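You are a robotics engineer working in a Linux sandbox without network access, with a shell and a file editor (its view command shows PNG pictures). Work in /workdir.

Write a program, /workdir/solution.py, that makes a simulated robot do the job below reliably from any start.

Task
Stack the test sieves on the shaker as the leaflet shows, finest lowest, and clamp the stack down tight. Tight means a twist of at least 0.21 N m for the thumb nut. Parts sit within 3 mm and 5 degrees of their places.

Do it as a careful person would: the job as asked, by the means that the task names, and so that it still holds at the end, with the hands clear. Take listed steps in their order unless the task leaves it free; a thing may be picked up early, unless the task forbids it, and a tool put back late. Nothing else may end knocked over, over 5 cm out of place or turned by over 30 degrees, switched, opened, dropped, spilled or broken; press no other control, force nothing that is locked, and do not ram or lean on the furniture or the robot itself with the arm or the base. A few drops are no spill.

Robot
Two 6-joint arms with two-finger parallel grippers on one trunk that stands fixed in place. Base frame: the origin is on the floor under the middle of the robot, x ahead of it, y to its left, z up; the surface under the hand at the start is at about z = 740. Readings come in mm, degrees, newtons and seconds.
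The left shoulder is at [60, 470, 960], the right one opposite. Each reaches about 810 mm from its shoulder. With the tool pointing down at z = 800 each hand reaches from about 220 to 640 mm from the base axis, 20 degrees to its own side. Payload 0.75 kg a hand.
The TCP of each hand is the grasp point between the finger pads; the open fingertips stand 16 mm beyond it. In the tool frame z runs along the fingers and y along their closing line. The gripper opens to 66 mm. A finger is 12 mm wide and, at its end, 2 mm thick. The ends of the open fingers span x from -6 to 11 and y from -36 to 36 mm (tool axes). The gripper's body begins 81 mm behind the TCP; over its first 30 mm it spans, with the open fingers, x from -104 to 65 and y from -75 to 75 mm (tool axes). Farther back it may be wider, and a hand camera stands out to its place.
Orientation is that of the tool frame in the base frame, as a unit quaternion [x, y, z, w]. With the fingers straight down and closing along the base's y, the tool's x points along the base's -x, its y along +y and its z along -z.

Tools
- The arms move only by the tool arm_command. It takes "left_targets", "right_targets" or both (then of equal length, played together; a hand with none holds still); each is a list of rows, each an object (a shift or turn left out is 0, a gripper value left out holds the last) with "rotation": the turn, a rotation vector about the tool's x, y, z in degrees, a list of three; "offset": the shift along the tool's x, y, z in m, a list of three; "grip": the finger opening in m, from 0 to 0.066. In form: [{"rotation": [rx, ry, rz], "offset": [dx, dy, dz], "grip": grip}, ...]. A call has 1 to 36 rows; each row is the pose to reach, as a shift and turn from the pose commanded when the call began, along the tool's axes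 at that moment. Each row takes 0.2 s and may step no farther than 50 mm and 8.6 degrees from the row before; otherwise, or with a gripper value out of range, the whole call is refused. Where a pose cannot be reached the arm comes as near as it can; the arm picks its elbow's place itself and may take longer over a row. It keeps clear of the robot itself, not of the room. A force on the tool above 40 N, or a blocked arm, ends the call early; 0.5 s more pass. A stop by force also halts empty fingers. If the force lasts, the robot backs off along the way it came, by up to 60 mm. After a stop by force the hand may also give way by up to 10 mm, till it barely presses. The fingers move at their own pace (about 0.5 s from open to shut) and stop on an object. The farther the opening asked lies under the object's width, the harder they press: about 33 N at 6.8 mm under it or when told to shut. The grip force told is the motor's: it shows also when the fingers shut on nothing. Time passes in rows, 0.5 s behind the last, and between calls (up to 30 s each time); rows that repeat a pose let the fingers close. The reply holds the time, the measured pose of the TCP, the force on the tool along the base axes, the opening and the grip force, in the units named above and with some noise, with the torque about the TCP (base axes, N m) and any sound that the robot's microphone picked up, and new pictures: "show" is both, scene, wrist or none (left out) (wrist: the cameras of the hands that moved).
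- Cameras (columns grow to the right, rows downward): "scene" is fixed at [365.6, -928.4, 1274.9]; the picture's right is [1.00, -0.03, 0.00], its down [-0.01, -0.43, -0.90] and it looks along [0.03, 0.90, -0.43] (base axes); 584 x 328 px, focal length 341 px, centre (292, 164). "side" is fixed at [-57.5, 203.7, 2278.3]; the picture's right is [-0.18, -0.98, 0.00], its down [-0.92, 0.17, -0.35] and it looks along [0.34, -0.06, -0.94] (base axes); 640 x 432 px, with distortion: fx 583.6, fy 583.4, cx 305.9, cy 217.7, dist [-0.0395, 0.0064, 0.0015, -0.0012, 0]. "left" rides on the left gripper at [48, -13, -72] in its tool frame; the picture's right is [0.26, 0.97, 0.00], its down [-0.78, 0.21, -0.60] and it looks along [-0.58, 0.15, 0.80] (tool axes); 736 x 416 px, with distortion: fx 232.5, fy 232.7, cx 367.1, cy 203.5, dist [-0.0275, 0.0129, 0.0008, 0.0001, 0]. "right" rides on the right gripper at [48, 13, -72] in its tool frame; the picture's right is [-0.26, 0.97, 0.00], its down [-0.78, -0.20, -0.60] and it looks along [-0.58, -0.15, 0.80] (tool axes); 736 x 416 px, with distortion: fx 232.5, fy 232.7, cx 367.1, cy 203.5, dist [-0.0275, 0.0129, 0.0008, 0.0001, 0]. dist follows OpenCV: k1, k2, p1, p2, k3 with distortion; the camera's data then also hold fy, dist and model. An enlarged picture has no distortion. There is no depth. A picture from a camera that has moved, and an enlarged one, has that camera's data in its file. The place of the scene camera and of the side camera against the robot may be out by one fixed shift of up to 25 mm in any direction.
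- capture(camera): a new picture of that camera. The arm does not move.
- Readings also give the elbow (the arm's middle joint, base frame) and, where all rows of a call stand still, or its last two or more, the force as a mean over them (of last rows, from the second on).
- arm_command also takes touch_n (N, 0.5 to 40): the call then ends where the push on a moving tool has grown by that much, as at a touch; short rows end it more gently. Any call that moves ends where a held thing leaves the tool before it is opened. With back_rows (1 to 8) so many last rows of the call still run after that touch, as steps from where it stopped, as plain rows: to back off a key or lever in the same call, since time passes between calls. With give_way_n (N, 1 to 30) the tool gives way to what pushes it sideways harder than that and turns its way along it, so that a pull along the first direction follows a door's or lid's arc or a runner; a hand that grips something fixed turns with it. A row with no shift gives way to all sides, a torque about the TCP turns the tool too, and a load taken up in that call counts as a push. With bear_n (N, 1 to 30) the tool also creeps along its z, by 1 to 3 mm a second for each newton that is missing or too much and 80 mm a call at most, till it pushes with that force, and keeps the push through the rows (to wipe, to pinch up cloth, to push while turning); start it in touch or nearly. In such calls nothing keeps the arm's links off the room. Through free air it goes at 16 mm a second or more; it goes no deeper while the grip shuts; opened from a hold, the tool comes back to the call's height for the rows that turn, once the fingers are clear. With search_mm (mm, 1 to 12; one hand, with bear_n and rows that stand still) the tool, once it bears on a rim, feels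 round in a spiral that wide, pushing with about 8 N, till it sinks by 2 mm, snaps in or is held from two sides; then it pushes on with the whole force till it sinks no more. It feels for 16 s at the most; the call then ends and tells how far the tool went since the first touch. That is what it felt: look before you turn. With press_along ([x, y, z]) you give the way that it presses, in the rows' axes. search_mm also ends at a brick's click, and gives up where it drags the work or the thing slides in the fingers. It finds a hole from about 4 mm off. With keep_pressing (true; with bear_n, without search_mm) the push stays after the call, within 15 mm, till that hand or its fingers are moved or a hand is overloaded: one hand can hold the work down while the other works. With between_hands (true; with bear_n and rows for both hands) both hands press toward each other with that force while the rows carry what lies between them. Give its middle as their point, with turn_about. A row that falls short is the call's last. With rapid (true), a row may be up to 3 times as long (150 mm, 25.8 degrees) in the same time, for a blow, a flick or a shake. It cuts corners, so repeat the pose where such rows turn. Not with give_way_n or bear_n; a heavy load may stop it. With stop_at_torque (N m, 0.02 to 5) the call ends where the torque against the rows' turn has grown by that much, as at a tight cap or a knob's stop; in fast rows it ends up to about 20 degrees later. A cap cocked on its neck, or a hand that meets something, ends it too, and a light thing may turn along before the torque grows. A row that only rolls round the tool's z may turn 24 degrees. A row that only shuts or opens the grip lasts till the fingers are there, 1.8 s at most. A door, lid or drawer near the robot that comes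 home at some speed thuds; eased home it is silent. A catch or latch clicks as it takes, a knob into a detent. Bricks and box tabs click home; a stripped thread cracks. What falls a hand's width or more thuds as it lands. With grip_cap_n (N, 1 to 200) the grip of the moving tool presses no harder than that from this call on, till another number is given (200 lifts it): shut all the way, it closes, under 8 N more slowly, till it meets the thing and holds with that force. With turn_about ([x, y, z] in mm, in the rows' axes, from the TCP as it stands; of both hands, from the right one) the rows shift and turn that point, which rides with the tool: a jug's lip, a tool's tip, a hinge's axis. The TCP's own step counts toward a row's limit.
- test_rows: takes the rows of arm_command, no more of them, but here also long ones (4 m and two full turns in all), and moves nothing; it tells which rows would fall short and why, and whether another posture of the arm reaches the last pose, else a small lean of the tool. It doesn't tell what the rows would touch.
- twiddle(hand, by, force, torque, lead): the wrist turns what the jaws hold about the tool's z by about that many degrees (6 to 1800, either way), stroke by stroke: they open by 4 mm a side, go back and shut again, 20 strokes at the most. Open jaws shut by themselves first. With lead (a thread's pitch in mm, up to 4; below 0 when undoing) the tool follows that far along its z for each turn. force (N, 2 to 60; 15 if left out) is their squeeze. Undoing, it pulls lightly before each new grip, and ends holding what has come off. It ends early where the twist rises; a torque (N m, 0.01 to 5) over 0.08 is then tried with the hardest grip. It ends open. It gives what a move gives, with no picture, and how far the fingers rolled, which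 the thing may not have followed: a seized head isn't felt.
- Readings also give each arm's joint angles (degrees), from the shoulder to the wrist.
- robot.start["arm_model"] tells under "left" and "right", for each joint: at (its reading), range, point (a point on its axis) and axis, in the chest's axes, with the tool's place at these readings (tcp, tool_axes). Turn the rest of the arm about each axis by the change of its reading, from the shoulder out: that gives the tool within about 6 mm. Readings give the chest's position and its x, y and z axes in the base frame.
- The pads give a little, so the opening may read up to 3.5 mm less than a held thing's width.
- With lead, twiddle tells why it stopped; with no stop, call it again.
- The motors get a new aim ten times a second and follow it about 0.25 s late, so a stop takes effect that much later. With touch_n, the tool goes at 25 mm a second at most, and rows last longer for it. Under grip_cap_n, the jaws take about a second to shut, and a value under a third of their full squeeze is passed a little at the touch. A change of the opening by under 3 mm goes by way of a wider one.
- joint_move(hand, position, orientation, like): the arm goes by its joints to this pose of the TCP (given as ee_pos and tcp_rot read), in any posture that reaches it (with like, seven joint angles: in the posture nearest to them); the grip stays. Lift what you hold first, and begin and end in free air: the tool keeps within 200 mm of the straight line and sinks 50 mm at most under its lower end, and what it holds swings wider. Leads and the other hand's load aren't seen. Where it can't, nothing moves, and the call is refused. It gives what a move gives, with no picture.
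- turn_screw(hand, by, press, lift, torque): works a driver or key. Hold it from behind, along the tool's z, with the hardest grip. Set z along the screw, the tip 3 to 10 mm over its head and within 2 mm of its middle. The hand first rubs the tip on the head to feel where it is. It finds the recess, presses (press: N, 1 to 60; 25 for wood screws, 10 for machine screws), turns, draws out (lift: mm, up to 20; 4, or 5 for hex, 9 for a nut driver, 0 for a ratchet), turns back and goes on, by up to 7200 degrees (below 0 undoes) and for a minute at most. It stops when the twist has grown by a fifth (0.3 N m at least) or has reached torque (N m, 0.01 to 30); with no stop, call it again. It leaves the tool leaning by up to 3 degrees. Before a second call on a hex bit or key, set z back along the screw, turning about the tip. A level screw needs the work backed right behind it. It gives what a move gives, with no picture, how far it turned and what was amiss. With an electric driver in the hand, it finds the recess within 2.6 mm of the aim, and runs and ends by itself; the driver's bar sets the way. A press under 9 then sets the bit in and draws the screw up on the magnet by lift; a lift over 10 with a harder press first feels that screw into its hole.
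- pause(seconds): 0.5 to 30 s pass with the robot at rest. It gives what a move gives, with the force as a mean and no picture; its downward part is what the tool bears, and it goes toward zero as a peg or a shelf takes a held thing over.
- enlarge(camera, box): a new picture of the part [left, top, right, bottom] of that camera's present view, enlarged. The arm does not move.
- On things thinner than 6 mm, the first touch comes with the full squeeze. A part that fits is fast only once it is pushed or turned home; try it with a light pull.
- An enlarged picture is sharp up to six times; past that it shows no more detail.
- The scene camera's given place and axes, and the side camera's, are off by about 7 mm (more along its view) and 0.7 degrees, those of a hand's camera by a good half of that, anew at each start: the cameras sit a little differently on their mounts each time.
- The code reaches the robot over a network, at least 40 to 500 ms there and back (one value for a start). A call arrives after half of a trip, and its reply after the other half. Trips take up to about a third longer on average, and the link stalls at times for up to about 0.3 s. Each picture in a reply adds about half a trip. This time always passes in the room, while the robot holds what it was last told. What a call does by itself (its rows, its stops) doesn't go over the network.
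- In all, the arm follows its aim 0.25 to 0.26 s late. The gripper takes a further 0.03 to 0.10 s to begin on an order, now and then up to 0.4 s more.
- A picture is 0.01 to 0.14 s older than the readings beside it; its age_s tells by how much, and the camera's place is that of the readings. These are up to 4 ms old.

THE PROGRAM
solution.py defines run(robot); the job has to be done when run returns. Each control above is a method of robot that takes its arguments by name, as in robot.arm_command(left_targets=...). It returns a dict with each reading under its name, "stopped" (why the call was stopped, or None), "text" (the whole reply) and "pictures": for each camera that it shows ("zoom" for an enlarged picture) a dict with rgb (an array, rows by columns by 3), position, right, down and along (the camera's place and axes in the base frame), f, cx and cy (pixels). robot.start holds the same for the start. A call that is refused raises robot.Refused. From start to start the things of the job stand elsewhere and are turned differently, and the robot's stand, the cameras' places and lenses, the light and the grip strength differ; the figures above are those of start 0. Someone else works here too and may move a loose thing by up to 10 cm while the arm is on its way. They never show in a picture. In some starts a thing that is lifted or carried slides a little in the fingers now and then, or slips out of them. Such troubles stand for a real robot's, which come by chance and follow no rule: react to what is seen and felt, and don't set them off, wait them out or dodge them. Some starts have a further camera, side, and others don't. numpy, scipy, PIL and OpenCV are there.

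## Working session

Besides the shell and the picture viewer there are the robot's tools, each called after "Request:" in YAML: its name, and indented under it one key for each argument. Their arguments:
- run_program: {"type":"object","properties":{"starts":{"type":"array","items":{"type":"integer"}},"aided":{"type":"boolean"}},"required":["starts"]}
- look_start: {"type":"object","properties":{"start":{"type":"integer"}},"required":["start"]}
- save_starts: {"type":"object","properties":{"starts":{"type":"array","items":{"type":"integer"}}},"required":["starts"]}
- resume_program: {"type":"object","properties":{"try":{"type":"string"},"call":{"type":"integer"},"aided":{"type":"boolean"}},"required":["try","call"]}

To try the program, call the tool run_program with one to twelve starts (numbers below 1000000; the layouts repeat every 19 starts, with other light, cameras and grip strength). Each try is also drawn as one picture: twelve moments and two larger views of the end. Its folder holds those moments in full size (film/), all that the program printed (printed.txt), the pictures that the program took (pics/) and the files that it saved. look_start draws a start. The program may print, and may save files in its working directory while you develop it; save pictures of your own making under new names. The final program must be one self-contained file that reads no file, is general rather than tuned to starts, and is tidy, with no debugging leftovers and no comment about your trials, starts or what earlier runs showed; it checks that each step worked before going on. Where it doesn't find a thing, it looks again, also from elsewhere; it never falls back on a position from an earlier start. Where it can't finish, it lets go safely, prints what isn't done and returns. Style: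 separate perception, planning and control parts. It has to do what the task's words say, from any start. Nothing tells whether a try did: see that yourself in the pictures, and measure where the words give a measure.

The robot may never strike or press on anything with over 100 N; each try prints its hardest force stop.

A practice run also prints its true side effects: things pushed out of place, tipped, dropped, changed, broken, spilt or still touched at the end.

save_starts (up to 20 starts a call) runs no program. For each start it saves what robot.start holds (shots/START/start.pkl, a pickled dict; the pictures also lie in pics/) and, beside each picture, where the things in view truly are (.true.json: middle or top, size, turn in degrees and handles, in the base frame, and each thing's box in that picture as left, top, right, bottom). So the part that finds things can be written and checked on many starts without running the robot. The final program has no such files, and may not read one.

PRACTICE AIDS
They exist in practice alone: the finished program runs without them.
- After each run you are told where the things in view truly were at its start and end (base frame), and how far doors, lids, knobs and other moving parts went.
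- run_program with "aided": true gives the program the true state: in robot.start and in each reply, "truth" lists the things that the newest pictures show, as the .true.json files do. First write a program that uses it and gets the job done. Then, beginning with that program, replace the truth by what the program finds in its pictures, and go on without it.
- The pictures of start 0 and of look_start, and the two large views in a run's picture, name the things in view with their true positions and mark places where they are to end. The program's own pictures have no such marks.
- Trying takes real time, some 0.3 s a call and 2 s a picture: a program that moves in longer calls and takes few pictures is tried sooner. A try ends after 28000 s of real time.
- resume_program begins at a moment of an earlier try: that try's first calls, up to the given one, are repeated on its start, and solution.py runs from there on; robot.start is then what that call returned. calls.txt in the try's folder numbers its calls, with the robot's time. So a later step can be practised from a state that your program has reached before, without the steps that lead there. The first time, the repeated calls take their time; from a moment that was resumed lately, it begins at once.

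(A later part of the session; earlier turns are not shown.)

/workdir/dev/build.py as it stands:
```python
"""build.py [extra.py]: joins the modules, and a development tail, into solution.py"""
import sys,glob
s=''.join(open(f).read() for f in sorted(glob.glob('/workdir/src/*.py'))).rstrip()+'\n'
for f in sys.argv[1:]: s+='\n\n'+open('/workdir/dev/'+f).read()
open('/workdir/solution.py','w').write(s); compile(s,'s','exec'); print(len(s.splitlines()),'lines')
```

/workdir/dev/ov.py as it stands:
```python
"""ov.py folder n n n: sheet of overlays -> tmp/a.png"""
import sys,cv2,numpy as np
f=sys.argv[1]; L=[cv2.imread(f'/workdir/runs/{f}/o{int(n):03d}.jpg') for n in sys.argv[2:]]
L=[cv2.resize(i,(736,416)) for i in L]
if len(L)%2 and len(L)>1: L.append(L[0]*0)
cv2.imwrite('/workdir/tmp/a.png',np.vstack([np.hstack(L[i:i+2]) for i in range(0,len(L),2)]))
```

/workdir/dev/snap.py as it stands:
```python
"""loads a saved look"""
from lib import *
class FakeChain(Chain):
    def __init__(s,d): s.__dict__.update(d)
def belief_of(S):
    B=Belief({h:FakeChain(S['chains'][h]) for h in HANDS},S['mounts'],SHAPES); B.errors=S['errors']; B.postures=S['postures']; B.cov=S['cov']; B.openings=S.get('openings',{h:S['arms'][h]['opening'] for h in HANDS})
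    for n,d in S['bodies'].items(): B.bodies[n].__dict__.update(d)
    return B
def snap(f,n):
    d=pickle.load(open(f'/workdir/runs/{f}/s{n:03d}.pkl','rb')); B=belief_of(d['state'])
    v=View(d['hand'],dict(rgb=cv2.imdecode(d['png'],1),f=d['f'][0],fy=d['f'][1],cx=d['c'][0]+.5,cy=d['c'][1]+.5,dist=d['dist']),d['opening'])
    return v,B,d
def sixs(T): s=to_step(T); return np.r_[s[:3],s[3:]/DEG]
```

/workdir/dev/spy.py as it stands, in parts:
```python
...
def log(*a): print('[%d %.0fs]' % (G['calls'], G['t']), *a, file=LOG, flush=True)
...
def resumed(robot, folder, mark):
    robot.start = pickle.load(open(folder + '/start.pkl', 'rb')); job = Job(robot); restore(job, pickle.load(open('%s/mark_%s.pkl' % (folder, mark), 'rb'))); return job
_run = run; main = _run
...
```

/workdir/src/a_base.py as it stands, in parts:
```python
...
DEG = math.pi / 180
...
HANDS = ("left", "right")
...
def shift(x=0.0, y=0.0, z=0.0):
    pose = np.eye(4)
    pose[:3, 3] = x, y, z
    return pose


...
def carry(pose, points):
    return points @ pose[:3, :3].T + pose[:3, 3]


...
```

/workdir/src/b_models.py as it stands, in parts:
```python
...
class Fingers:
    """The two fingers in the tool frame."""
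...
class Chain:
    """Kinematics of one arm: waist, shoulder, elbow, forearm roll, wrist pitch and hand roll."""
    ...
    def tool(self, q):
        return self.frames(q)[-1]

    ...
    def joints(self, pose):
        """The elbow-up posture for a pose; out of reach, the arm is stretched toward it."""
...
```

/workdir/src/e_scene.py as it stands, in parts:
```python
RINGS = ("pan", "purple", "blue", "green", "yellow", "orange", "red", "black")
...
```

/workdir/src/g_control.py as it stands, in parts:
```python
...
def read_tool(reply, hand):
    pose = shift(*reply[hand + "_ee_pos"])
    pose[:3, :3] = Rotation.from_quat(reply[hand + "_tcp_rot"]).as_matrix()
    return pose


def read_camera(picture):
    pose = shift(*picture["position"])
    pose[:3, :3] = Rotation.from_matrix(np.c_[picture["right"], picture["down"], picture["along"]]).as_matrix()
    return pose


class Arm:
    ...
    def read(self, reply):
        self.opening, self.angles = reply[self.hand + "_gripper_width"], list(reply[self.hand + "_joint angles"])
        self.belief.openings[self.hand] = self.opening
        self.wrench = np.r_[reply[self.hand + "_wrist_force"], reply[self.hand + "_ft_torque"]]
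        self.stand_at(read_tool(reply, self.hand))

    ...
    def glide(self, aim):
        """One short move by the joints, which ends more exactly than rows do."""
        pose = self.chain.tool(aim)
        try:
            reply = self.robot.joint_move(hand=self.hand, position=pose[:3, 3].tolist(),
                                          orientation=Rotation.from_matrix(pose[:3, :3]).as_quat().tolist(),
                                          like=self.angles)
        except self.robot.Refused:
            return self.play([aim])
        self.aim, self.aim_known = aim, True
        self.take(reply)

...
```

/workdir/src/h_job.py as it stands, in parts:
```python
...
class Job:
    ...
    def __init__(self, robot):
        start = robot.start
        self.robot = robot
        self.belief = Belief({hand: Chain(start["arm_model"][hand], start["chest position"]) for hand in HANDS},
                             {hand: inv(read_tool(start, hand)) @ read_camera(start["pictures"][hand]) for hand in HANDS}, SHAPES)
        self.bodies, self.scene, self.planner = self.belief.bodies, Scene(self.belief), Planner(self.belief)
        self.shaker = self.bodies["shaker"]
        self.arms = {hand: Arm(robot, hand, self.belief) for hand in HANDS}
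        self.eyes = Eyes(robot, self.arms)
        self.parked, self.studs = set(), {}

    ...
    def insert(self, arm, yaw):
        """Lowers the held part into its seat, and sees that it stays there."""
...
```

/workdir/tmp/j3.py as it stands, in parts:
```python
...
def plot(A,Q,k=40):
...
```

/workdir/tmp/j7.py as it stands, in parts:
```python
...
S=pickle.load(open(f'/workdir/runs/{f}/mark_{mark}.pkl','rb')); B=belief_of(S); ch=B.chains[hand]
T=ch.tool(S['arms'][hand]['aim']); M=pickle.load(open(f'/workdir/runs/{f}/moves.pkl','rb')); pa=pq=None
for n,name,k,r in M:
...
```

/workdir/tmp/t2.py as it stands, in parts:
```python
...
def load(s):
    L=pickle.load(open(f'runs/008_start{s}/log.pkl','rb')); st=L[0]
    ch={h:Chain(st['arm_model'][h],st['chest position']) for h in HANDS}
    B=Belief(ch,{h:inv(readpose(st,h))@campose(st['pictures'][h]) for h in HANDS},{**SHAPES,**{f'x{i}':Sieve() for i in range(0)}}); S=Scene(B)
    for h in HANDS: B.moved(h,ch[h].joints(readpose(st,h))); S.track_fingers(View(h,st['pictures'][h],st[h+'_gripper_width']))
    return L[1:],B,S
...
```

```bash
cd /workdir; sed -n 186,212p runs/028_start7/log.txt | cut -c1-150; grep -n "MOVE" runs/028_start7/log.txt | head -8 | cut -c1-120
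```

```text
[139 212s]   look 38 left [239.  59. 681. 309.]
[139 212s]     track yellow OK sup 1.00 sh 0.56 sc 0.84 [ 0.05  0.02  0.1   0.03 -0.05 -0.  ]
[139 212s]     track shaker OK sup 1.00 sh 0.15 sc 0.84 [-0.14  0.43  0.1   0.07 -0.01 -0.05]
[139 212s]     track blue OK sup 0.89 sh 0.21 sc 0.69 [-0.14  0.42  0.01 -0.03  0.03 -0.01]
[139 212s]     track green OK sup 0.94 sh 0.31 sc 0.69 [-0.13  0.15 -0.07  0.01  0.04 -0.01]
[141 215s]   dock [-3.78 -2.34 -2.34 -0.1   0.21  0.32] -> [ 0.94  1.55 -1.34 -0.09 -0.01  0.08]
[143 216s]   dock [ 0.94  1.55 -1.34 -0.09 -0.01  0.08] -> [ 0.04 -0.83  0.5  -0.15  0.14  0.14]
[145 218s]   dock [ 0.04 -0.83  0.5  -0.15  0.14  0.14] -> [-0.7  -0.41 -0.32 -0.13 -0.02  0.12]
[147 220s]   dock [-0.7  -0.41 -0.32 -0.13 -0.02  0.12] -> [ 0.76  1.22 -0.35 -0.13 -0.01  0.12]
[149 222s]   dock [ 0.76  1.22 -0.35 -0.13 -0.01  0.12] -> [-0.    0.07 -0.4  -0.09  0.08  0.14]
[150 222s]   look 39 left [239.  59. 681. 309.]
[150 222s]     track yellow OK sup 1.00 sh 0.55 sc 0.84 [ 0.02 -0.    0.04  0.01 -0.06  0.01]
[150 222s]     track shaker OK sup 1.00 sh 0.15 sc 0.84 [-0.29  0.28 -0.01  0.04  0.   -0.12]
[150 222s]     track blue OK sup 1.00 sh 0.20 sc 0.71 [-0.56  0.11 -0.    0.01 -0.07 -0.02]
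[150 222s]     track green OK sup 0.87 sh 0.29 sc 0.61 [ 0.1   0.26 -0.1  -0.03  0.11  0.  ]
[151 223s]   sink 10.4 [ 0.18  0.71 -2.05  0.21  0.04 -0.12] F [ 4.2  -3.6   6.5   0.11  0.02 -0.01] w 1.5
[151 223s]  release yellow [ 0.39  0.24  0.05  0.03  0.16 -0.18]
[154 226s]   look 40 left [217.  25. 658. 275.]
[154 226s]     track yellow OK sup 1.00 sh 0.78 sc 0.80 [ 0.44 -0.57 -0.06  0.13  0.16  0.01]
[154 226s]  rests True [ 0.31 -0.47 -0.1   0.12  0.16  0.  ]
[154 226s]  stack orange
[154 226s] MOVE orange label right twist -90 lean 42 spin 409 turn 86 cost 5.5 None 0.1s
[154 226s]  pick orange right
[154 226s]  park left
[157 235s]   look 41 right [ 40.   0. 482. 250.]
[157 235s]     track orange OK sup 0.90 sh 1.00 sc 0.72 [-1.14  1.26  0.64  0.06  0.19 -0.06]
[159 237s]   dock [ -2.11  -2.86 -26.84  -0.42  -0.16  -0.05] -> [ 1.41  0.27 -0.56 -0.24  0.42 -0.16]
41:[18 37s] MOVE pan  left twist 90 lean 0 spin 270 turn -90 cost 1.5 None 0.2s
75:[50 88s] MOVE purple  left twist 90 lean 0 spin 180 turn 0 cost 1.7 None 0.1s
104:[73 116s] MOVE blue label left twist -90 lean 0 spin 429 turn 111 cost 1.4 None 0.0s
134:[95 144s] MOVE green label right twist -90 lean 42 spin 449 turn 46 cost 6.2 None 0.0s
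167:[122 182s] MOVE yellow label left twist 90 lean 0 spin 510 turn 60 cost 1.0 None 0.0s
207:[154 226s] MOVE orange label right twist -90 lean 42 spin 409 turn 86 cost 5.5 None 0.1s
245:[186 273s] MOVE red label left twist 90 lean 0 spin 332 turn -152 cost 1.0 None 0.0s
285:[220 312s] MOVE black label right twist 90 lean 35 spin 287 turn 13 cost 6.0 [303.43  76.42] 4.2s
```

```bash
cd /workdir; sed -n 213,246p runs/028_start7/log.txt | cut -c1-150; grep -h -A1 -E "sink (9|1[0-3])\." runs/028_start*/log.txt | grep -c "sink 3.0"
```

```text
[160 237s]   look 42 right [ 50.   6. 492. 256.]
[160 237s]     track orange OK sup 0.95 sh 0.87 sc 0.75 [ 0.16  0.28 -0.11 -0.08 -0.02 -0.04]
[162 239s]   dock [ 1.19  0.96 -0.49 -0.21  0.32 -0.28] -> [ 0.47 -0.45 -0.17 -0.07  0.2  -0.11]
[163 240s]   sink 17.2 [ 1.01  2.55  0.89  0.26 -0.04  0.03] F [-1.8  -1.8   3.6  -0.1   0.08 -0.06] w 20.5
[166 242s]   look 43 right [ 57.  44. 498. 294.]
[166 242s]     track orange OK sup 0.95 sh 0.51 sc 0.74 [-1.24  1.98  2.91  3.44  4.7   1.01]
[166 242s]  insert right 
[168 248s]   look 44 right [ 49.  54. 490. 304.]
[168 248s]     track orange OK sup 0.94 sh 0.51 sc 0.77 [-0.18  0.09 -0.19 -0.01  0.03  0.03]
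[168 248s]     track shaker OK sup 1.00 sh 0.11 sc 0.76 [-0.08  0.08 -0.43 -0.02  0.08 -0.02]
[168 248s]     track green FAIL sup 0.79 sh 0.11 sc 0.53 [-0.5  -0.93 -0.87 -0.04  0.03 -0.07]
[168 248s]     track yellow OK sup 0.86 sh 0.60 sc 0.63 [-0.33 -0.39 -0.53 -0.01  0.01  0.01]
[170 250s]   dock [  0.2    1.54 -14.02   0.23  -0.14  -0.02] -> [ 1.6  -0.64  1.47 -0.02 -0.01  0.12]
[171 250s]   look 45 right [ 48.  54. 490. 303.]
[171 250s]     track orange OK sup 0.98 sh 0.51 sc 0.80 [-0.06 -0.   -0.05  0.01 -0.    0.03]
[171 250s]     track shaker OK sup 1.00 sh 0.12 sc 0.77 [ 0.25 -0.03 -0.01 -0.05 -0.03  0.07]
[171 250s]     track green OK sup 0.83 sh 0.24 sc 0.59 [ 0.12 -1.01  0.13  0.13 -0.03 -0.22]
[171 250s]     track yellow OK sup 0.89 sh 0.52 sc 0.66 [ 0.06  0.59  0.13 -0.01 -0.06 -0.01]
[173 253s]   dock [ 0.97  0.31 -0.39  0.01  0.12 -0.  ] -> [ 0.55 -0.91 -0.49 -0.14  0.16 -0.3 ]
[175 254s]   dock [ 0.55 -0.91 -0.49 -0.14  0.16 -0.3 ] -> [ 0.69  0.51  0.5  -0.32  0.03  0.03]
[177 256s]   dock [ 0.69  0.51  0.5  -0.32  0.03  0.03] -> [ 0.42 -0.49  0.05 -0.37 -0.23  0.04]
[178 257s]   sink 11.0 [-1.65  0.13 -1.5   0.01  0.3  -0.24] F [ 0.5   1.7   3.6  -0.13  0.15 -0.02] w 1.7
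[178 257s]  release orange [-1.21 -0.2  -0.5  -0.37  0.07  0.21]
[181 260s]   look 46 right [ 32.   0. 474. 250.]
[181 260s]     track orange OK sup 0.97 sh 1.00 sc 0.77 [-3.31  2.96  0.25 -0.05  0.17  0.04]
[181 260s]  rests True [-1.75  1.84  0.34 -0.08  0.1  -0.  ]
[181 260s]  stack red
[181 260s]  park right
[184 270s]   look 47 left [173.   8. 519. 204.]
[184 270s]     track red OK sup 0.97 sh 0.94 sc 0.72 [ 0.17 -0.43 -0.36  0.06 -0.03  0.  ]
[186 273s]   look 48 left [166.   0. 529. 205.]
[186 273s]     track red OK sup 0.86 sh 0.99 sc 0.68 [ 0.16  0.63  0.28 -0.1  -0.13 -0.  ]
[186 273s] MOVE red label left twist 90 lean 0 spin 332 turn -152 cost 1.0 None 0.0s
[186 273s]  pick red left
14
```

```bash
cd /workdir; cat > tmp/q3.py <<'E'
import sys,re,glob; sys.path.insert(0,'/workdir/dev')
from snap import *
rows=[]
for f in sorted(glob.glob('/workdir/runs/028_start*')):
    L=open(f+'/log.txt').read().splitlines(); mode=None
    for i,l in enumerate(L):
        m=re.search(r'MOVE (\w+).* (left|right) twist (\S+) lean (\S+) spin (\S+) turn (\S+)',l)
        if m: name,hand,tw,lean,spin,turn=m.groups()
        if ' insert' in l: mode='insert'
        if 'set_down' in l: mode='down'
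        m=re.search(r'look (\d+) ',l)
        if m: last=int(m.group(1))
        m=re.search(r' release (\w+) \[(.*?)\]',l)
        if m and m.group(1) in RINGS and 'look' in L[i+1]:
            name=m.group(1); before=np.array(m.group(2).split(),float); n=int(re.search(r'look (\d+)',L[i+1]).group(1))
            inn=np.array(re.search(r'\[([^\[]*?)\]$',L[i+2]).group(1).split(),float)
            S=pickle.load(open(f+'/s%03d.pkl'%n,'rb'))['state']; B=belief_of(S); P=B.bodies[name].pose
            S0=pickle.load(open(f+'/s%03d.pkl'%last,'rb'))['state']; H=S0['bodies'][name]['pose']
            low=carry(inv(H),np.array([[Fingers.near,0,14],[Fingers.far,0,14]]))[:,2].min()
            g=carry(inv(P),B.tool(hand)[:3,3])[:2]; u=-g/norm(g); t=np.array([-u[1],u[0]])*np.sign(float(tw))
            d=inn[:2]-before[:2]
            rows.append((mode=='insert',hand=='left',float(lean),low,d@u,d@t,before[:2]@u,inn[:2]@u))
R=np.array(rows); pickle.dump(R,open('/workdir/tmp/q3.pkl','wb'))
for ins in (1,0):
  for lo,hi in((-50,-1),(0,10),(11,22),(23,36),(37,50)):
    a=R[(R[:,2]>=lo)&(R[:,2]<=hi)&(R[:,0]==ins)]
    if len(a): print(ins,lo,hi,len(a),a.mean(0)[2:],a.std(0)[2:])
print(R[np.argsort(-R[:,4])[:12]])
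E
python tmp/q3.py
```

```text
1 -50 -1 29 [-13.28 -12.7    0.11   0.07   0.06   0.17] [7.8  0.97 0.8  0.68 0.5  0.64]
1 0 10 24 [  0.58 -11.63   0.24  -0.09  -0.26  -0.02] [1.93 0.61 0.56 0.73 0.54 0.72]
1 11 22 23 [ 16.13 -12.44  -0.31   0.01  -0.09  -0.4 ] [3.22 0.57 0.6  0.64 0.57 0.58]
1 23 36 17 [ 30.88 -13.5    0.91   0.01  -0.17   0.74] [3.45 0.87 1.21 0.7  0.87 1.36]
1 37 50 6 [ 43.   -14.16   1.36   0.38   0.44   1.81] [2.24 0.18 1.58 0.4  0.26 1.64]
0 -50 -1 2 [-35.   -13.16   0.91   0.8    0.     0.91] [0.   1.11 1.35 2.47 0.   1.35]
0 0 10 11 [  1.27 -11.53  -0.16   0.32   0.    -0.16] [2.7  0.62 0.5  0.66 0.   0.5 ]
0 11 22 3 [ 14.   -13.12   0.26   0.31   0.     0.26] [0.   1.03 0.74 0.54 0.   0.74]
0 23 36 4 [ 31.5  -14.1    3.19   0.2    0.     3.19] [3.5  0.21 3.34 0.56 0.   3.34]
0 37 50 4 [ 43.5  -14.35   4.5   -0.54   0.     4.5 ] [2.6  0.24 2.75 0.34 0.   2.75]
[[  0.     0.    35.   -14.4    7.84   0.77   0.     7.84]
 [  0.     0.    42.   -14.42   6.61  -1.09   0.     6.61]
 [  0.     0.    42.   -14.4    6.2   -0.24   0.     6.2 ]
 [  0.     0.    48.   -14.62   5.4   -0.26   0.     5.4 ]
 [  0.     0.    28.   -13.82   4.87   0.42   0.     4.87]
 [  1.     0.    42.   -13.96   3.72   0.75   0.71   4.43]
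 [  1.     0.    35.   -13.89   3.06  -1.35   0.47   3.52]
 [  1.     1.    35.   -14.3    2.81   0.01  -0.35   2.46]
 [  1.     1.    28.   -13.91   2.72   1.71  -0.7    2.02]
 [  1.     0.    42.   -14.27   2.51   0.4    0.11   2.62]
 [  1.     0.    35.   -14.33   2.47   0.12  -0.01   2.46]
 [  1.     1.    35.   -13.72   2.3    0.38  -1.29   1.01]]
```

```bash
cd /workdir; for s in 1 3 4 5 7 8 9 10 13 15 16 18; do awk -v s=$s '/MOVE/{m=$4" "$5" "$6" "$7" "$8" "$9" "$10} / insert/{ins=1} /set_down| pick /{ins=0} /sink/{ if(ins){ if($4=="3.0"){print s,m; print "   ",prev; print "   ",$0}; prev=$0}}' runs/028_start$s/log.txt | cut -c1-105; done | head -90; grep -B4 "does not sit" runs/028_start*/log.txt | cut -c6-140 | grep -v look
```

```text
1 yoke left twist 0 lean 30 spin
    [321 577s]   sink 30.9 [  0.01   2.01 -28.52   2.19   1.53   0.23] F [ 1.3   2.5  18.9   0.39  0.25 -
    [322 578s]   sink 3.0 [-0.05  0.07 -2.85  0.44  0.07  0.01] F [ 0.6   3.8  22.3   0.41  0.32 -0.06] w
1 yoke left twist 0 lean 30 spin
    [326 582s]   sink 32.6 [ -2.21   2.86 -29.36   2.12   1.59  -0.35] F [ 2.6   1.   17.5   0.37  0.29 -
    [327 584s]   sink 3.0 [-0.04  0.12 -2.96  0.34 -0.02 -0.06] F [ 1.    2.2  18.9   0.39  0.31 -0.02] w
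3 blue label left twist -90 lean -10
    [122 182s]   sink 12.0 [-1.42  2.81 -7.8   0.6   0.55 -0.1 ] F [ 3.6  -2.7  11.8  -0.03 -0.07 -0.03] 
    [123 182s]   sink 3.0 [-0.74  0.99 -2.87  0.23  0.11 -0.  ] F [ 1.9  -1.9  11.6  -0.05 -0.11 -0.07] w
3 blue label left twist -90 lean -10
    [135 193s]   sink 10.7 [-1.64  2.46 -7.9   0.59  0.55 -0.01] F [ 0.7  -1.4   7.7   0.   -0.07 -0.08] 
    [136 194s]   sink 3.0 [-0.37  0.46 -2.93  0.14  0.18 -0.01] F [ 0.9  -0.7  10.2  -0.03 -0.06 -0.06] w
3 yoke left twist 0 lean 35 spin
    [360 520s]   sink 31.0 [ -1.4    3.92 -28.43   2.53   1.83   0.03] F [ 2.1   0.7  18.7   0.28  0.13 -
    [361 520s]   sink 3.0 [-0.32  1.31 -3.04  0.44  0.02 -0.16] F [ 1.6   1.8  20.    0.29  0.19 -0.02] w
3 yoke left twist 0 lean 35 spin
    [377 534s]   sink 30.9 [ -1.55   4.61 -27.18   2.52   1.68   0.04] F [ 3.1  -0.4  17.9   0.25  0.12 -
    [378 534s]   sink 3.0 [-0.08  0.03 -2.99  0.09 -0.05  0.11] F [ 0.9  -0.1  18.9   0.26  0.18 -0.09] w
3 yoke left twist 0 lean 35 spin
    [400 552s]   sink 31.0 [ -1.51   4.76 -28.28   2.82   1.72  -0.07] F [ 2.2   1.8  18.2   0.24  0.16 -
    [401 553s]   sink 3.0 [-0.24  0.47 -2.93  0.32  0.18  0.03] F [-0.9   2.6  18.    0.08  0.11 -0.08] w
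3 yoke left twist 0 lean 35 spin
    [425 572s]   sink 30.7 [ -1.2    4.64 -28.44   2.71   1.5    0.04] F [ 2.4   2.   17.7   0.25  0.15 -
    [426 573s]   sink 3.0 [-0.35  0.55 -2.95  0.29  0.16 -0.22] F [ 1.7   0.9  19.8   0.24  0.17 -0.05] w
3 yoke left twist 0 lean 30 spin
    [462 618s]   sink 31.5 [ -0.96   3.87 -27.82   2.57   1.95   0.2 ] F [ 2.3   1.1  19.3   0.29  0.12  
    [463 618s]   sink 3.0 [-0.24  0.38 -3.03  0.35  0.15 -0.03] F [ 3.1   0.1  20.    0.3   0.19  0.03] w
3 first nut left twist 0 lean 16
    [664 958s]   sink 9.5 [-1.05  1.09 -6.02  0.47  0.82  0.08] F [ 6.1  -4.1  11.9   0.12  0.12 -0.06] w
    [665 959s]   sink 3.0 [-1.19  0.67 -2.26  0.2   0.31  0.05] F [ 5.6  -3.9  11.8   0.11  0.08 -0.07] w
3 first nut left twist 0 lean 16
    [681 972s]   sink 9.9 [-0.61 -0.1  -6.11  0.13  0.45  0.03] F [-0.1   1.3  12.1   0.24  0.28 -0.04] w
    [682 973s]   sink 3.0 [-0.5   0.1  -2.68  0.23  0.42  0.04] F [-0.3   1.6  12.9   0.23  0.21 -0.06] w
3 first nut left twist 0 lean 16
    [696 984s]   sink 9.4 [-2.06  2.01 -6.61  0.44  0.74  0.1 ] F [ 2.5  -1.7   9.2   0.12  0.2  -0.08] w
    [697 985s]   sink 3.0 [-0.29  0.31 -2.98  0.24  0.42  0.04] F [ 1.9  -1.2  11.6   0.16  0.19 -0.06] w
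3 first nut left twist 0 lean 16
    [709 994s]   sink 8.9 [ 0.05 -0.19 -6.16  0.17  0.42  0.05] F [ 0.4   0.5  10.4   0.21  0.22 -0.08] w
    [710 995s]   sink 3.0 [-0.11 -0.12 -2.9  -0.07  0.02 -0.13] F [-0.9   2.1  11.6   0.23  0.27 -0.04] w
4 second nut left twist 0 lean 16
    [476 874s]   sink 10.3 [-0.14  0.6  -6.04  0.1   0.22 -0.16] F [ 4.2  -1.3  12.9   0.18  0.25 -0.1 ] 
    [477 875s]   sink 3.0 [ 0.69 -0.42  0.84 -0.07 -0.22  0.04] F [ 2.8  -1.1  12.3   0.12  0.31 -0.1 ] w
8 pan left twist -90 lean -10 spin
    [47 78s]   sink 11.7 [ 0.21  0.68 -4.79  0.06  0.25 -0.11] F [-3.1   4.1   7.6   0.1  -0.21  0.02] w 
    [48 79s]   sink 3.0 [-0.25 -0.4  -0.74  0.09 -0.08 -0.06] F [-2.5   2.8   9.5   0.14  0.09 -0.02] w 1
9 blue left twist 90 lean 0 spin
    [100 158s]   sink 11.7 [-1.12  1.65 -6.61  0.14  0.32 -0.06] F [ 0.5  -0.2   9.   -0.04  0.03 -0.11] 
    [101 159s]   sink 3.0 [-0.33  0.04 -0.92  0.16  0.   -0.19] F [ 1.3   0.3   8.3  -0.1   0.03 -0.08] w
10 pan left twist -90 lean -10 spin
    [76 147s]   sink 11.1 [ 0.88  0.68 -5.14  0.03 -0.16 -0.07] F [-1.4   2.5   6.1   0.11 -0.09 -0.02] w
    [77 148s]   sink 3.0 [ 0.1   0.31 -1.    0.    0.    0.  ] F [-3.8   1.2   7.8   0.13 -0.16  0.04] w 
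13 first nut left twist 0 lean 24
    [619 968s]   sink 9.1 [-0.92  1.39 -5.9   0.45  0.57  0.03] F [ 5.9  -4.1  11.1   0.21  0.14 -0.03] w
    [620 968s]   sink 3.0 [-0.52  0.35 -2.9   0.14  0.31 -0.13] F [ 5.6  -1.8  11.9   0.25  0.16 -0.02] w
15 yellow label left twist 90 lean 21
    [163 235s]   sink 10.9 [-2.06  2.6  -7.18  0.42  0.75  0.17] F [ 4.2  -3.5   9.    0.19  0.2  -0.05] 
    [164 236s]   sink 3.0 [-0.61  1.46 -2.68  0.31  0.29  0.06] F [ 4.4  -4.2  10.8   0.18  0.18 -0.03] w
15 second nut left twist 0 lean 36
    [401 582s]   sink 9.6 [-1.42  2.17 -6.06  0.5   0.42 -0.17] F [ 7.2  -5.8  10.8   0.17  0.15 -0.07] w
    [402 583s]   sink 3.0 [-0.03  0.1  -3.    0.24  0.29  0.03] F [ 4.7  -2.8   9.3   0.18  0.15 -0.06] w
15 second nut left twist 0 lean 36
    [410 591s]   sink 9.5 [-1.31  2.67 -6.52  0.68  0.66  0.03] F [ 7.   -6.8  10.3   0.14  0.1  -0.06] w
    [411 592s]   sink 3.0 [-0.24  0.15 -2.89  0.16  0.29 -0.15] F [ 6.2  -5.7  10.5   0.16  0.14 -0.06] w
15 second nut left twist 0 lean 36
    [419 599s]   sink 9.0 [-1.08  2.63 -6.07  0.61  0.77 -0.07] F [ 6.8  -6.3   9.2   0.2   0.14 -0.03] w
    [420 600s]   sink 3.0 [-0.34  0.31 -2.9   0.26  0.33  0.08] F [ 6.7  -4.6  10.8   0.19  0.11 -0.05] w
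028_start13/log.txt-[308 440s]  release black [ 0.39  2.13 -0.14  0.12  0.71 -0.08]
028_start13/log.txt-[311 442s]     track black OK sup 0.86 sh 0.65 sc 0.65 [-0.06  0.09  1.22  1.88 -2.36 -0.  ]
028_start13/log.txt-[311 442s]  rests True [ 0.1   0.27  0.88  1.7  -2.09 -0.01]
028_start13/log.txt:[311 442s] TROUBLE Trouble('the black does not sit in its place')

028_start3/log.txt-[42 72s]  release pan [-0.43 -0.07  0.62 -0.75  0.46 -0.14]
028_start3/log.txt-[45 75s]     track pan OK sup 0.87 sh 0.66 sc 0.65 [-0.59  0.4   0.95  2.85 -2.37  0.01]
028_start3/log.txt-[45 75s]  rests True [-0.35  0.49  0.64  2.52 -2.14  0.  ]
028_start3/log.txt:[45 75s] TROUBLE Trouble('the pan does not sit in its place')

028_start9/log.txt-[101 159s]  release blue [ 2.43 -0.97  2.53 -0.66 -0.15  0.26]
028_start9/log.txt-[104 161s]     track blue OK sup 0.85 sh 0.67 sc 0.57 [ 1.63  0.18  3.56 -2.16 -8.06  0.02]
028_start9/log.txt-[104 161s]  rests True [ 3.53 -1.07  2.87 -1.87 -7.52 -0.12]
028_start9/log.txt:[104 161s] TROUBLE Trouble('the blue does not sit in its place')
```

```bash
cd /workdir; cat > tmp/q4.py <<'E'
import sys,re,glob; sys.path.insert(0,'/workdir/dev')
from snap import *
rows=[]
for f in sorted(glob.glob('/workdir/runs/028_start*')):
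    M=pickle.load(open(f+'/moves.pkl','rb')); st=pickle.load(open(f+'/start.pkl','rb'))
    C={h:Chain(st['arm_model'][h],st['chest position']) for h in HANDS}
    sinks={}; mode=None
    for l in open(f+'/log.txt'):
        m=re.search(r'MOVE (\w+)',l)
        if m: name=m.group(1); mode=0
        if ' insert' in l: mode=1
        if 'set_down' in l: mode=2
        m=re.search(r'^\[(\d+) .*sink (\S+) \[(.*?)\]',l)
        if m and float(m.group(2))>6 and float(m.group(3).split()[2])>-3: sinks[int(m.group(1))]=(mode,name)
    for a,b in zip(M,M[1:]):
        if b[0] in sinks and a[1]==b[1]=='joint_move' and a[2]['hand']==b[2]['hand']:
            h=a[2]['hand']
            def aim(k):
                T=shift(*k['position']); T[:3,:3]=Rotation.from_quat(k['orientation']).as_matrix(); return C[h].joints(T)
            qa,qb=C[h].joints(read_tool(a[3],h)),C[h].joints(read_tool(b[3],h))
            rows.append(np.r_[sinks[b[0]][0],(aim(b[2])-aim(a[2]))/DEG,(qb-qa)/DEG,(qa-aim(a[2]))/DEG,qa/DEG])
R=np.array(rows); pickle.dump(R,open('/workdir/tmp/q4.pkl','wb'))
import matplotlib; matplotlib.use('Agg'); import matplotlib.pyplot as P
fig,ax=P.subplots(2,3,figsize=(15,8))
for j in range(6):
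    for m,c in((0,'b'),(1,'r'),(2,'g')):
        a=R[R[:,0]==m]; ax.flat[j].plot(a[:,1+j],a[:,7+j]-a[:,1+j],c+'.')
    ax.flat[j].grid(); ax.flat[j].set_title('joint %d: dq-daim vs daim'%j)
P.tight_layout(); P.savefig('/workdir/tmp/a.png',dpi=80)
E
python tmp/q4.py
```

```text
Traceback (most recent call last):
  File "/workdir/tmp/q4.py", line 23, in <module>
    import matplotlib; matplotlib.use('Agg'); import matplotlib.pyplot as P
    ^^^^^^^^^^^^^^^^^
ModuleNotFoundError: No module named 'matplotlib'
```

```bash
cd /workdir; cat > tmp/q5.py <<'E'
import pickle,numpy as np
np.set_printoptions(precision=3,suppress=True,linewidth=200)
R=pickle.load(open('/workdir/tmp/q4.pkl','rb'))
for mode in (0,1):
  a=R[R[:,0]==mode]; print('mode',mode,len(a))
  for j in range(6):
    d=a[:,1+j]; e=a[:,7+j]-d
    s='j%d '%j
    for lo,hi in((-9,-1),(-1,-.4),(-.4,-.1),(-.1,.1),(.1,.4),(.4,1),(1,9)):
        k=(d>=lo)&(d<hi)
        if k.sum()>1: s+='| %.2f: %+.2f(%.2f) n%d '%(d[k].mean(),e[k].mean(),e[k].std(),k.sum())
    print(s)
E
python tmp/q5.py
```

```text
mode 0 180
j0 | 0.00: +0.06(0.05) n180 
j1 | 2.20: -0.03(0.10) n179 
j2 | -0.57: +0.62(0.16) n11 | -0.25: +0.32(0.11) n31 | 0.01: +0.10(0.15) n52 | 0.17: +0.02(0.13) n84 | 2.04: +0.13(0.04) n2 
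j3 | -2.48: -0.02(0.18) n29 | -0.64: -0.03(0.18) n15 | -0.21: +0.02(0.12) n20 | 0.01: -0.00(0.14) n33 | 0.22: -0.05(0.15) n41 | 0.66: -0.08(0.22) n20 | 1.94: -0.05(0.29) n22 
j4 | -2.04: +0.03(0.17) n174 | -0.61: +0.04(0.20) n5 
j5 | -2.05: +0.13(0.33) n30 | -0.57: +0.55(0.22) n27 | -0.22: +0.25(0.17) n39 | -0.02: +0.10(0.15) n14 | 0.24: +0.03(0.13) n22 | 0.65: +0.04(0.18) n14 | 2.74: +0.00(0.23) n34 
mode 1 132
j0 | -0.00: +0.05(0.05) n132 
j1 | -1.07: +0.28(0.16) n2 | -0.51: +0.17(0.18) n7 | -0.23: +0.12(0.15) n14 | 0.00: +0.05(0.09) n31 | 0.24: -0.02(0.21) n31 | 0.70: -0.11(0.12) n44 | 1.05: -0.04(0.05) n3 
j2 | 0.32: -0.17(0.19) n4 | 0.70: -0.09(0.22) n25 | 2.29: -0.34(0.34) n102 
j3 | -0.15: +0.00(0.17) n7 | 0.02: -0.07(0.12) n84 | 0.21: -0.09(0.11) n32 | 0.76: +0.07(0.25) n4 | 1.55: +0.08(0.23) n4 
j4 | -2.08: +0.16(0.27) n131 
j5 | -3.14: +0.15(0.18) n10 | -0.52: +0.32(0.14) n17 | -0.24: +0.28(0.14) n54 | -0.03: +0.12(0.10) n26 | 0.17: +0.01(0.14) n22 | 0.47: -0.20(0.28) n3 
```

```bash
cd /workdir; awk -F'[[ ]' '$2>=383 && $2<=432' runs/028_start15/log.txt | cut -c1-130 | grep -v "^.*cover"
```

```text
[384 567s]   dock [ -1.62  -0.27 -13.27  -0.23  -0.06   0.2 ] -> [ 1.71 -2.08  1.78 -0.12  0.17 -0.43]
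[385 567s]   look 98 left [145.  38. 586. 287.]
[385 567s]     track second nut OK sup 0.99 sh 0.73 sc 0.81 [-0.28 -0.21  0.15  0.03 -0.04 -0.  ]
[385 567s]     track shaker OK sup 0.93 sh 0.05 sc 0.70 [ 0.33  0.3  -0.02 -0.   -0.02  0.02]
[385 567s]     track black FAIL sup 0.00 sh 0.01 sc -inf [ 0.  0. -0.  0.  0. -0.]
[385 567s]     track yoke OK sup 0.95 sh 0.40 sc 0.73 [-0.37 -0.31 -0.21 -0.04  0.02 -0.  ]
[386 567s]   look 99 right [328. 203. 509. 306.]
[386 567s]     track shaker OK sup 1.00 sh 0.04 sc 0.79 [-0.13  0.28 -0.05  0.    0.02 -0.05]
[386 567s]     track black OK sup 0.83 sh 0.28 sc 0.57 [0.09 0.05 0.01 0.01 0.01 0.01]
[386 567s]     track yoke OK sup 0.99 sh 0.69 sc 0.74 [ 0.39 -0.6   0.11  0.02  0.04 -0.13]
[386 567s]     track second nut OK sup 1.00 sh 0.36 sc 0.84 [-0.03 -0.06 -0.31  0.05  0.1  -0.02]
[388 570s]   dock [ 2.85 -0.84  0.88 -0.35  0.13 -0.33] -> [-0.89 -0.75 -0.34  0.    0.14 -0.1 ]
[390 572s]   dock [-0.89 -0.75 -0.34  0.    0.14 -0.1 ] -> [-0.26 -0.37 -0.27  0.    0.02 -0.19]
[391 572s]   look 100 left [145.  37. 586. 287.]
[391 572s]     track second nut OK sup 0.99 sh 0.73 sc 0.80 [-0.23 -0.15  0.19  0.01 -0.06 -0.  ]
[391 572s]     track shaker OK sup 0.92 sh 0.04 sc 0.70 [ 0.24  0.08  0.    0.01 -0.02  0.  ]
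[391 572s]     track black FAIL sup 0.00 sh 0.00 sc -inf [ 0.  0.  0.  0. -0. -0.]
[391 572s]     track yoke OK sup 0.92 sh 0.40 sc 0.73 [-0.82 -0.08 -0.52 -0.02  0.09 -0.03]
[392 572s]   look 101 right [325. 203. 507. 306.]
[392 572s]     track shaker OK sup 1.00 sh 0.04 sc 0.78 [-0.05  0.12 -0.03 -0.01 -0.   -0.03]
[392 572s]     track black OK sup 0.85 sh 0.23 sc 0.57 [-0.06 -0.17  0.18 -0.    0.    0.02]
[392 572s]     track yoke OK sup 1.00 sh 0.69 sc 0.73 [ 0.23 -0.58  0.27  0.    0.03 -0.12]
[392 572s]     track second nut OK sup 1.00 sh 0.36 sc 0.83 [ 0.23  0.09 -0.97  0.04  0.15 -0.05]
[394 575s]   dock [ 0.68  0.97  0.49 -0.34 -0.08 -0.05] -> [-0.81 -0.97 -0.77 -0.09  0.1  -0.06]
[396 577s]   dock [-0.81 -0.97 -0.77 -0.09  0.1  -0.06] -> [-0.39 -0.72  0.49 -0.06  0.05 -0.22]
[398 579s]   dock [-0.39 -0.72  0.49 -0.06  0.05 -0.22] -> [-1.08 -0.57 -0.05 -0.06  0.09 -0.08]
[400 581s]   dock [-1.08 -0.57 -0.05 -0.06  0.09 -0.08] -> [ 0.39  0.4  -0.08 -0.16  0.13 -0.13]
[401 582s]   sink 9.6 [-1.42  2.17 -6.06  0.5   0.42 -0.17] F [ 7.2  -5.8  10.8   0.17  0.15 -0.07] w 30.8
[402 583s]   sink 3.0 [-0.03  0.1  -3.    0.24  0.29  0.03] F [ 4.7  -2.8   9.3   0.18  0.15 -0.06] w 30.8
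[404 584s]   look 102 left [144.  37. 586. 287.]
[404 584s]     track second nut OK sup 0.96 sh 0.73 sc 0.79 [-0.2  -0.06  0.29 -0.15  0.17  0.  ]
[404 584s]     track shaker FAIL sup 0.00 sh 0.04 sc -inf [-0. -0. -0. -0.  0. -0.]
[404 584s]     track black FAIL sup 0.00 sh 0.00 sc -inf [-0. -0.  0. -0.  0. -0.]
[404 584s]     track yoke OK sup 0.96 sh 0.39 sc 0.79 [-1.28 -0.09 -0.57 -0.01  0.05  0.  ]
[405 584s]   look 103 right [325. 205. 508. 308.]
[405 584s]     track shaker FAIL sup 0.00 sh 0.04 sc -inf [0. 0. 0. 0. 0. 0.]
[405 584s]     track black OK sup 0.85 sh 0.19 sc 0.57 [ 0.02  0.09 -0.09 -0.   -0.03 -0.01]
[405 584s]     track yoke OK sup 0.97 sh 0.70 sc 0.76 [ 0.3  -0.44  0.08 -0.01  0.03 -0.07]
[405 584s]     track second nut OK sup 0.97 sh 0.38 sc 0.83 [ 0.53  0.13 -0.02  0.15 -0.1   0.01]
[407 588s]   dock [ 1.09  1.   -3.8  -0.62 -0.21 -0.28] -> [-0.69 -0.66  1.16 -0.36 -0.13 -0.11]
[409 590s]   dock [-0.69 -0.66  1.16 -0.36 -0.13 -0.11] -> [ 0.08 -0.27 -0.04 -0.16  0.01 -0.11]
[410 591s]   sink 9.5 [-1.31  2.67 -6.52  0.68  0.66  0.03] F [ 7.   -6.8  10.3   0.14  0.1  -0.06] w 30.8
[411 592s]   sink 3.0 [-0.24  0.15 -2.89  0.16  0.29 -0.15] F [ 6.2  -5.7  10.5   0.16  0.14 -0.06] w 30.8
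[413 593s]   look 104 left [144.  38. 586. 287.]
[413 593s]     track second nut OK sup 0.97 sh 0.75 sc 0.80 [-0.22 -0.13  0.17 -0.58  0.75  0.  ]
[413 593s]     track shaker FAIL sup 0.00 sh 0.04 sc -inf [ 0. -0.  0.  0. -0.  0.]
[413 593s]     track black FAIL sup 0.00 sh 0.00 sc -inf [ 0. -0.  0. -0. -0.  0.]
[413 593s]     track yoke OK sup 0.99 sh 0.38 sc 0.80 [-0.81 -0.41 -0.23 -0.04  0.04  0.02]
[414 593s]   look 105 right [324. 204. 506. 308.]
[414 593s]     track shaker FAIL sup 0.00 sh 0.04 sc -inf [ 0.  0.  0.  0. -0. -0.]
[414 593s]     track black OK sup 0.83 sh 0.20 sc 0.56 [ 0.04  0.03 -0.05 -0.01 -0.02  0.  ]
[414 593s]     track yoke OK sup 1.00 sh 0.70 sc 0.77 [ 0.3  -0.35 -0.   -0.02  0.02 -0.04]
[414 593s]     track second nut OK sup 0.97 sh 0.38 sc 0.82 [ 0.26  0.04 -0.16  0.06 -0.   -0.01]
[416 596s]   dock [ 1.    1.16 -3.24 -0.91 -0.65 -0.02] -> [-1.11 -1.48  0.62  0.1  -0.01 -0.04]
[418 598s]   dock [-1.11 -1.48  0.62  0.1  -0.01 -0.04] -> [ 0.01  0.18  0.51  0.25 -0.07 -0.11]
[419 599s]   sink 9.0 [-1.08  2.63 -6.07  0.61  0.77 -0.07] F [ 6.8  -6.3   9.2   0.2   0.14 -0.03] w 30.8
[420 600s]   sink 3.0 [-0.34  0.31 -2.9   0.26  0.33  0.08] F [ 6.7  -4.6  10.8   0.19  0.11 -0.05] w 30.7
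[422 602s]   look 106 left [145.  38. 586. 287.]
[422 602s]     track second nut OK sup 0.99 sh 0.74 sc 0.80 [-0.22 -0.13  0.24 -0.65  0.99  0.01]
[422 602s]     track shaker FAIL sup 0.00 sh 0.04 sc -inf [-0.  0.  0. -0.  0.  0.]
[422 602s]     track black FAIL sup 0.00 sh 0.00 sc -inf [ 0. -0.  0. -0. -0.  0.]
[422 602s]     track yoke OK sup 0.99 sh 0.37 sc 0.81 [-0.58 -0.26 -0.39 -0.05  0.01  0.02]
[423 602s]   look 107 right [322. 204. 505. 307.]
[423 602s]     track shaker FAIL sup 0.00 sh 0.04 sc -inf [ 0.  0.  0.  0. -0. -0.]
[423 602s]     track black OK sup 0.82 sh 0.22 sc 0.56 [ 0.02  0.04 -0.04 -0.   -0.02 -0.  ]
[423 602s]     track yoke OK sup 0.99 sh 0.70 sc 0.77 [ 0.27 -0.36  0.02 -0.01  0.02 -0.03]
[423 602s]     track second nut OK sup 0.97 sh 0.40 sc 0.81 [ 0.29  0.08 -0.17  0.08  0.07 -0.  ]
[425 605s]   dock [ 0.66  1.82 -2.68 -0.73 -0.69 -0.08] -> [-0.28 -1.65  0.21  0.25 -0.1  -0.14]
[427 607s]   dock [-0.28 -1.65  0.21  0.25 -0.1  -0.14] -> [ 0.36 -0.63  0.11  0.08 -0.15 -0.06]
[429 609s]   dock [ 0.36 -0.63  0.11  0.08 -0.15 -0.06] -> [-0.48  0.04  0.01  0.05 -0.25 -0.05]
[430 610s]   sink 9.5 [-0.61 -0.28 -1.49 -0.15  0.19 -0.1 ] F [ 5.   -1.9   9.1   0.33  0.22 -0.12] w 30.7
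[430 610s]  release second nut [ 0.11  1.12 -0.51 -0.03  0.12  0.15]
```

```bash
cd /workdir; python dev/ov.py 028_start15 100 101 102 103
```

```text
(no output)
```

View /workdir/tmp/a.png

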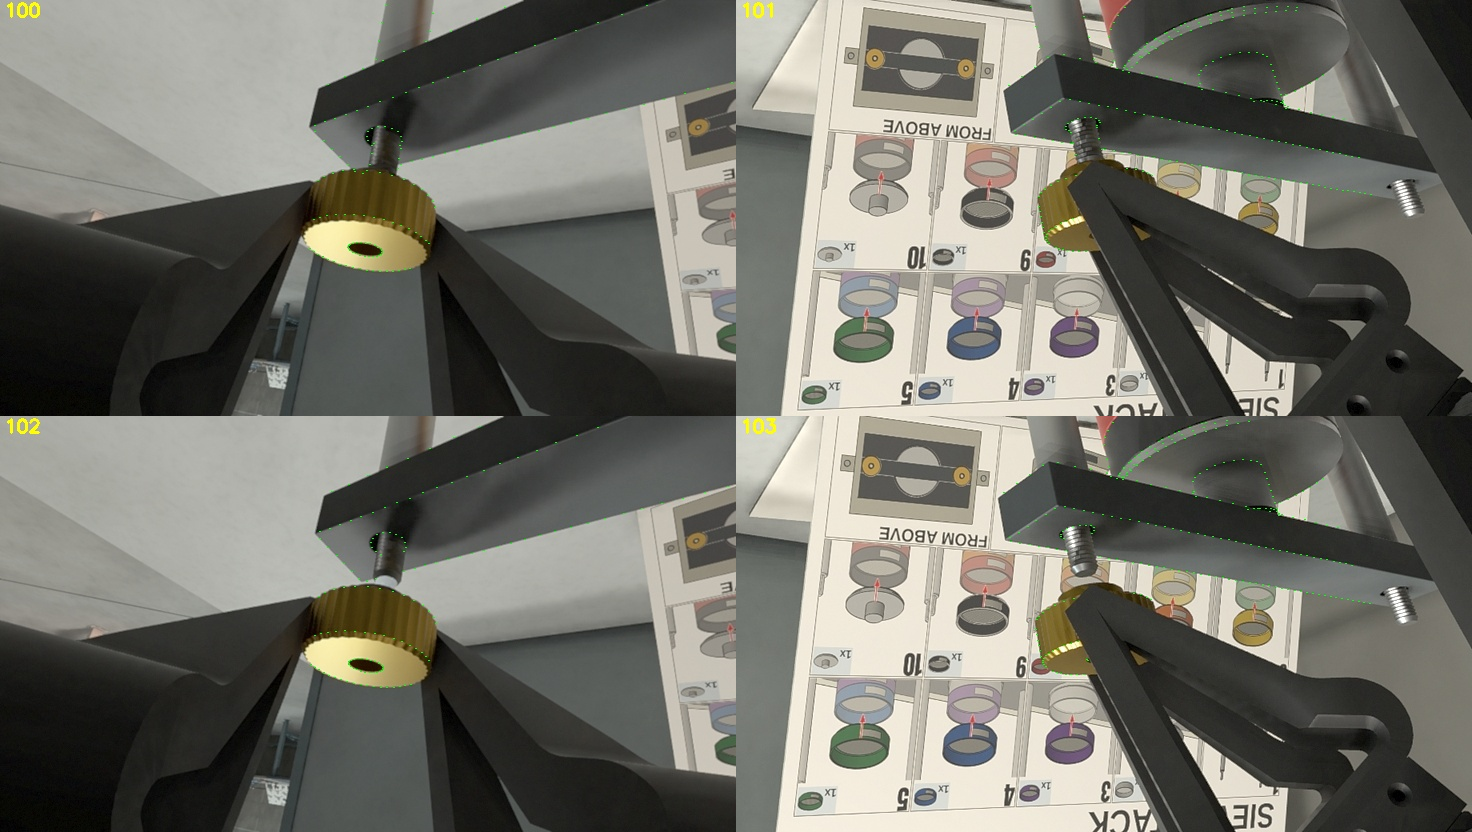

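```bash
cd /workdir; cat > dev/r3.py <<'E'
def main(robot):
    hand = 'left'; T0 = read_tool(robot.start, hand); down = (T0[:3, :3].T @ [0, 0, -1.0]).tolist()
    r = robot.arm_command(left_targets=[{}] * 4, bear_n=5, search_mm=3, press_along=down, show='wrist')
    print(r['text'][:900]); print('moved', read_tool(r, hand)[:3, 3] - T0[:3, 3], r['time'] - robot.start['time'])
E
python dev/build.py spy.py r3.py
```

```text
1824 lines
```

Request:
resume_program:
  try: "028_start15"
  call: 401

```text
start 15: the program ran to its end; ended at 592 s after 1 calls; force stops 0; side effects: sieve nut0 is still touched; picture: runs/029_start15/film.png
truly, at the start (base frame, mm): catch pan middle [598.0, 448.0, 752.0], turned -92.0 degrees; test sieve middle [382.0, 156.0, 752.0], turned 10.0 degrees; test sieve middle [391.0, 22.0, 752.0], turned -29.0 degrees; test sieve middle [458.0, -104.0, 752.0], turned -110.0 degrees; test sieve middle [666.0, 270.0, 752.0], turned -115.0 degrees; test sieve middle [387.0, -219.0, 752.0], turned 165.0 degrees; test sieve middle [449.0, 394.0, 752.0], turned -96.0 degrees; test sieve middle [644.0, -52.0, 752.0], turned 83.0 degrees; sieve cover middle [432.0, 520.0, 753.0], turned 168.0 degrees; clamp yoke middle [559.0, -302.0, 747.0], turned -179.0 degrees; thumb nut middle [351.0, 280.0, 749.0], turned -171.0 degrees; thumb nut middle [531.0, 289.0, 749.0], turned 178.0 degrees
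truly, at the end (base frame, mm): catch pan middle [541.0, 90.0, 798.0], turned -47.0 degrees; test sieve middle [541.0, 90.0, 816.0], turned 92.0 degrees; test sieve middle [542.0, 91.0, 834.0], turned 91.0 degrees; test sieve middle [541.0, 90.0, 852.0], turned -86.0 degrees; test sieve middle [540.0, 90.0, 870.0], turned -90.0 degrees; test sieve middle [540.0, 90.0, 887.0], turned -91.0 degrees; test sieve middle [540.0, 90.0, 905.0], turned 89.0 degrees; test sieve middle [539.0, 90.0, 923.0], turned 98.0 degrees; sieve cover middle [540.0, 90.0, 943.0], turned 33.0 degrees; clamp yoke middle [540.0, 89.0, 965.0], turned -90.0 degrees; thumb nut middle [540.0, 12.0, 988.0], turned 119.0 degrees; thumb nut middle [531.0, 289.0, 749.0], turned 178.0 degrees
time: 591.7
left_ee_pos: [534.5, 11.4, 1004.7]
left_tcp_rot: [0.378, 0.859, -0.117, 0.326]
left_wrist_force: [-5.5, 3.6, -2.7]
left_mean force: [1.6, -1.38, 7.73]
left_ft_torque: [-0.11, -0.15, -0.02]
left_gripper_width: 30.6
left_grasp_force: 25.5
left_joint angles: [44.1, 37.6, 0.0, 53.4, -0.5, 48.5, -3.3]
left_elbow: [225.3, 311.6, 1164.4]
right_ee_pos: [421.2, -119.0, 1026.8]
right_tcp_rot: [-0.388, 0.9, 0.067, 0.186]
right_wrist_force: [-3.3, -1.6, -1.8]
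right_mean force: [-1.42, -1.9, -0.06]
right_ft_torque: [0.07, -0.11, -0.04]
right_gripper_width: 66.0
right_grasp_force: 0.0
right_joint angles: [44.3, 13.5, 0.0, 81.7, -0.5, 62.2, -2.1]
right_elbow: [148.5, -381.2, 1236.2]
left joints allow a turn about the tool's z of: [170.0, -170.0]
the left tool went since the first touch: [-0.6, 3.0, -5.3]
chest position: [-0.0, 0.1, 959.9]
chest axes: [[1.0, 0.0, 0.0], [0.0, 1.0, 0.0], [0.0,
moved [-1.   3.2 -5. ] 9.5
```

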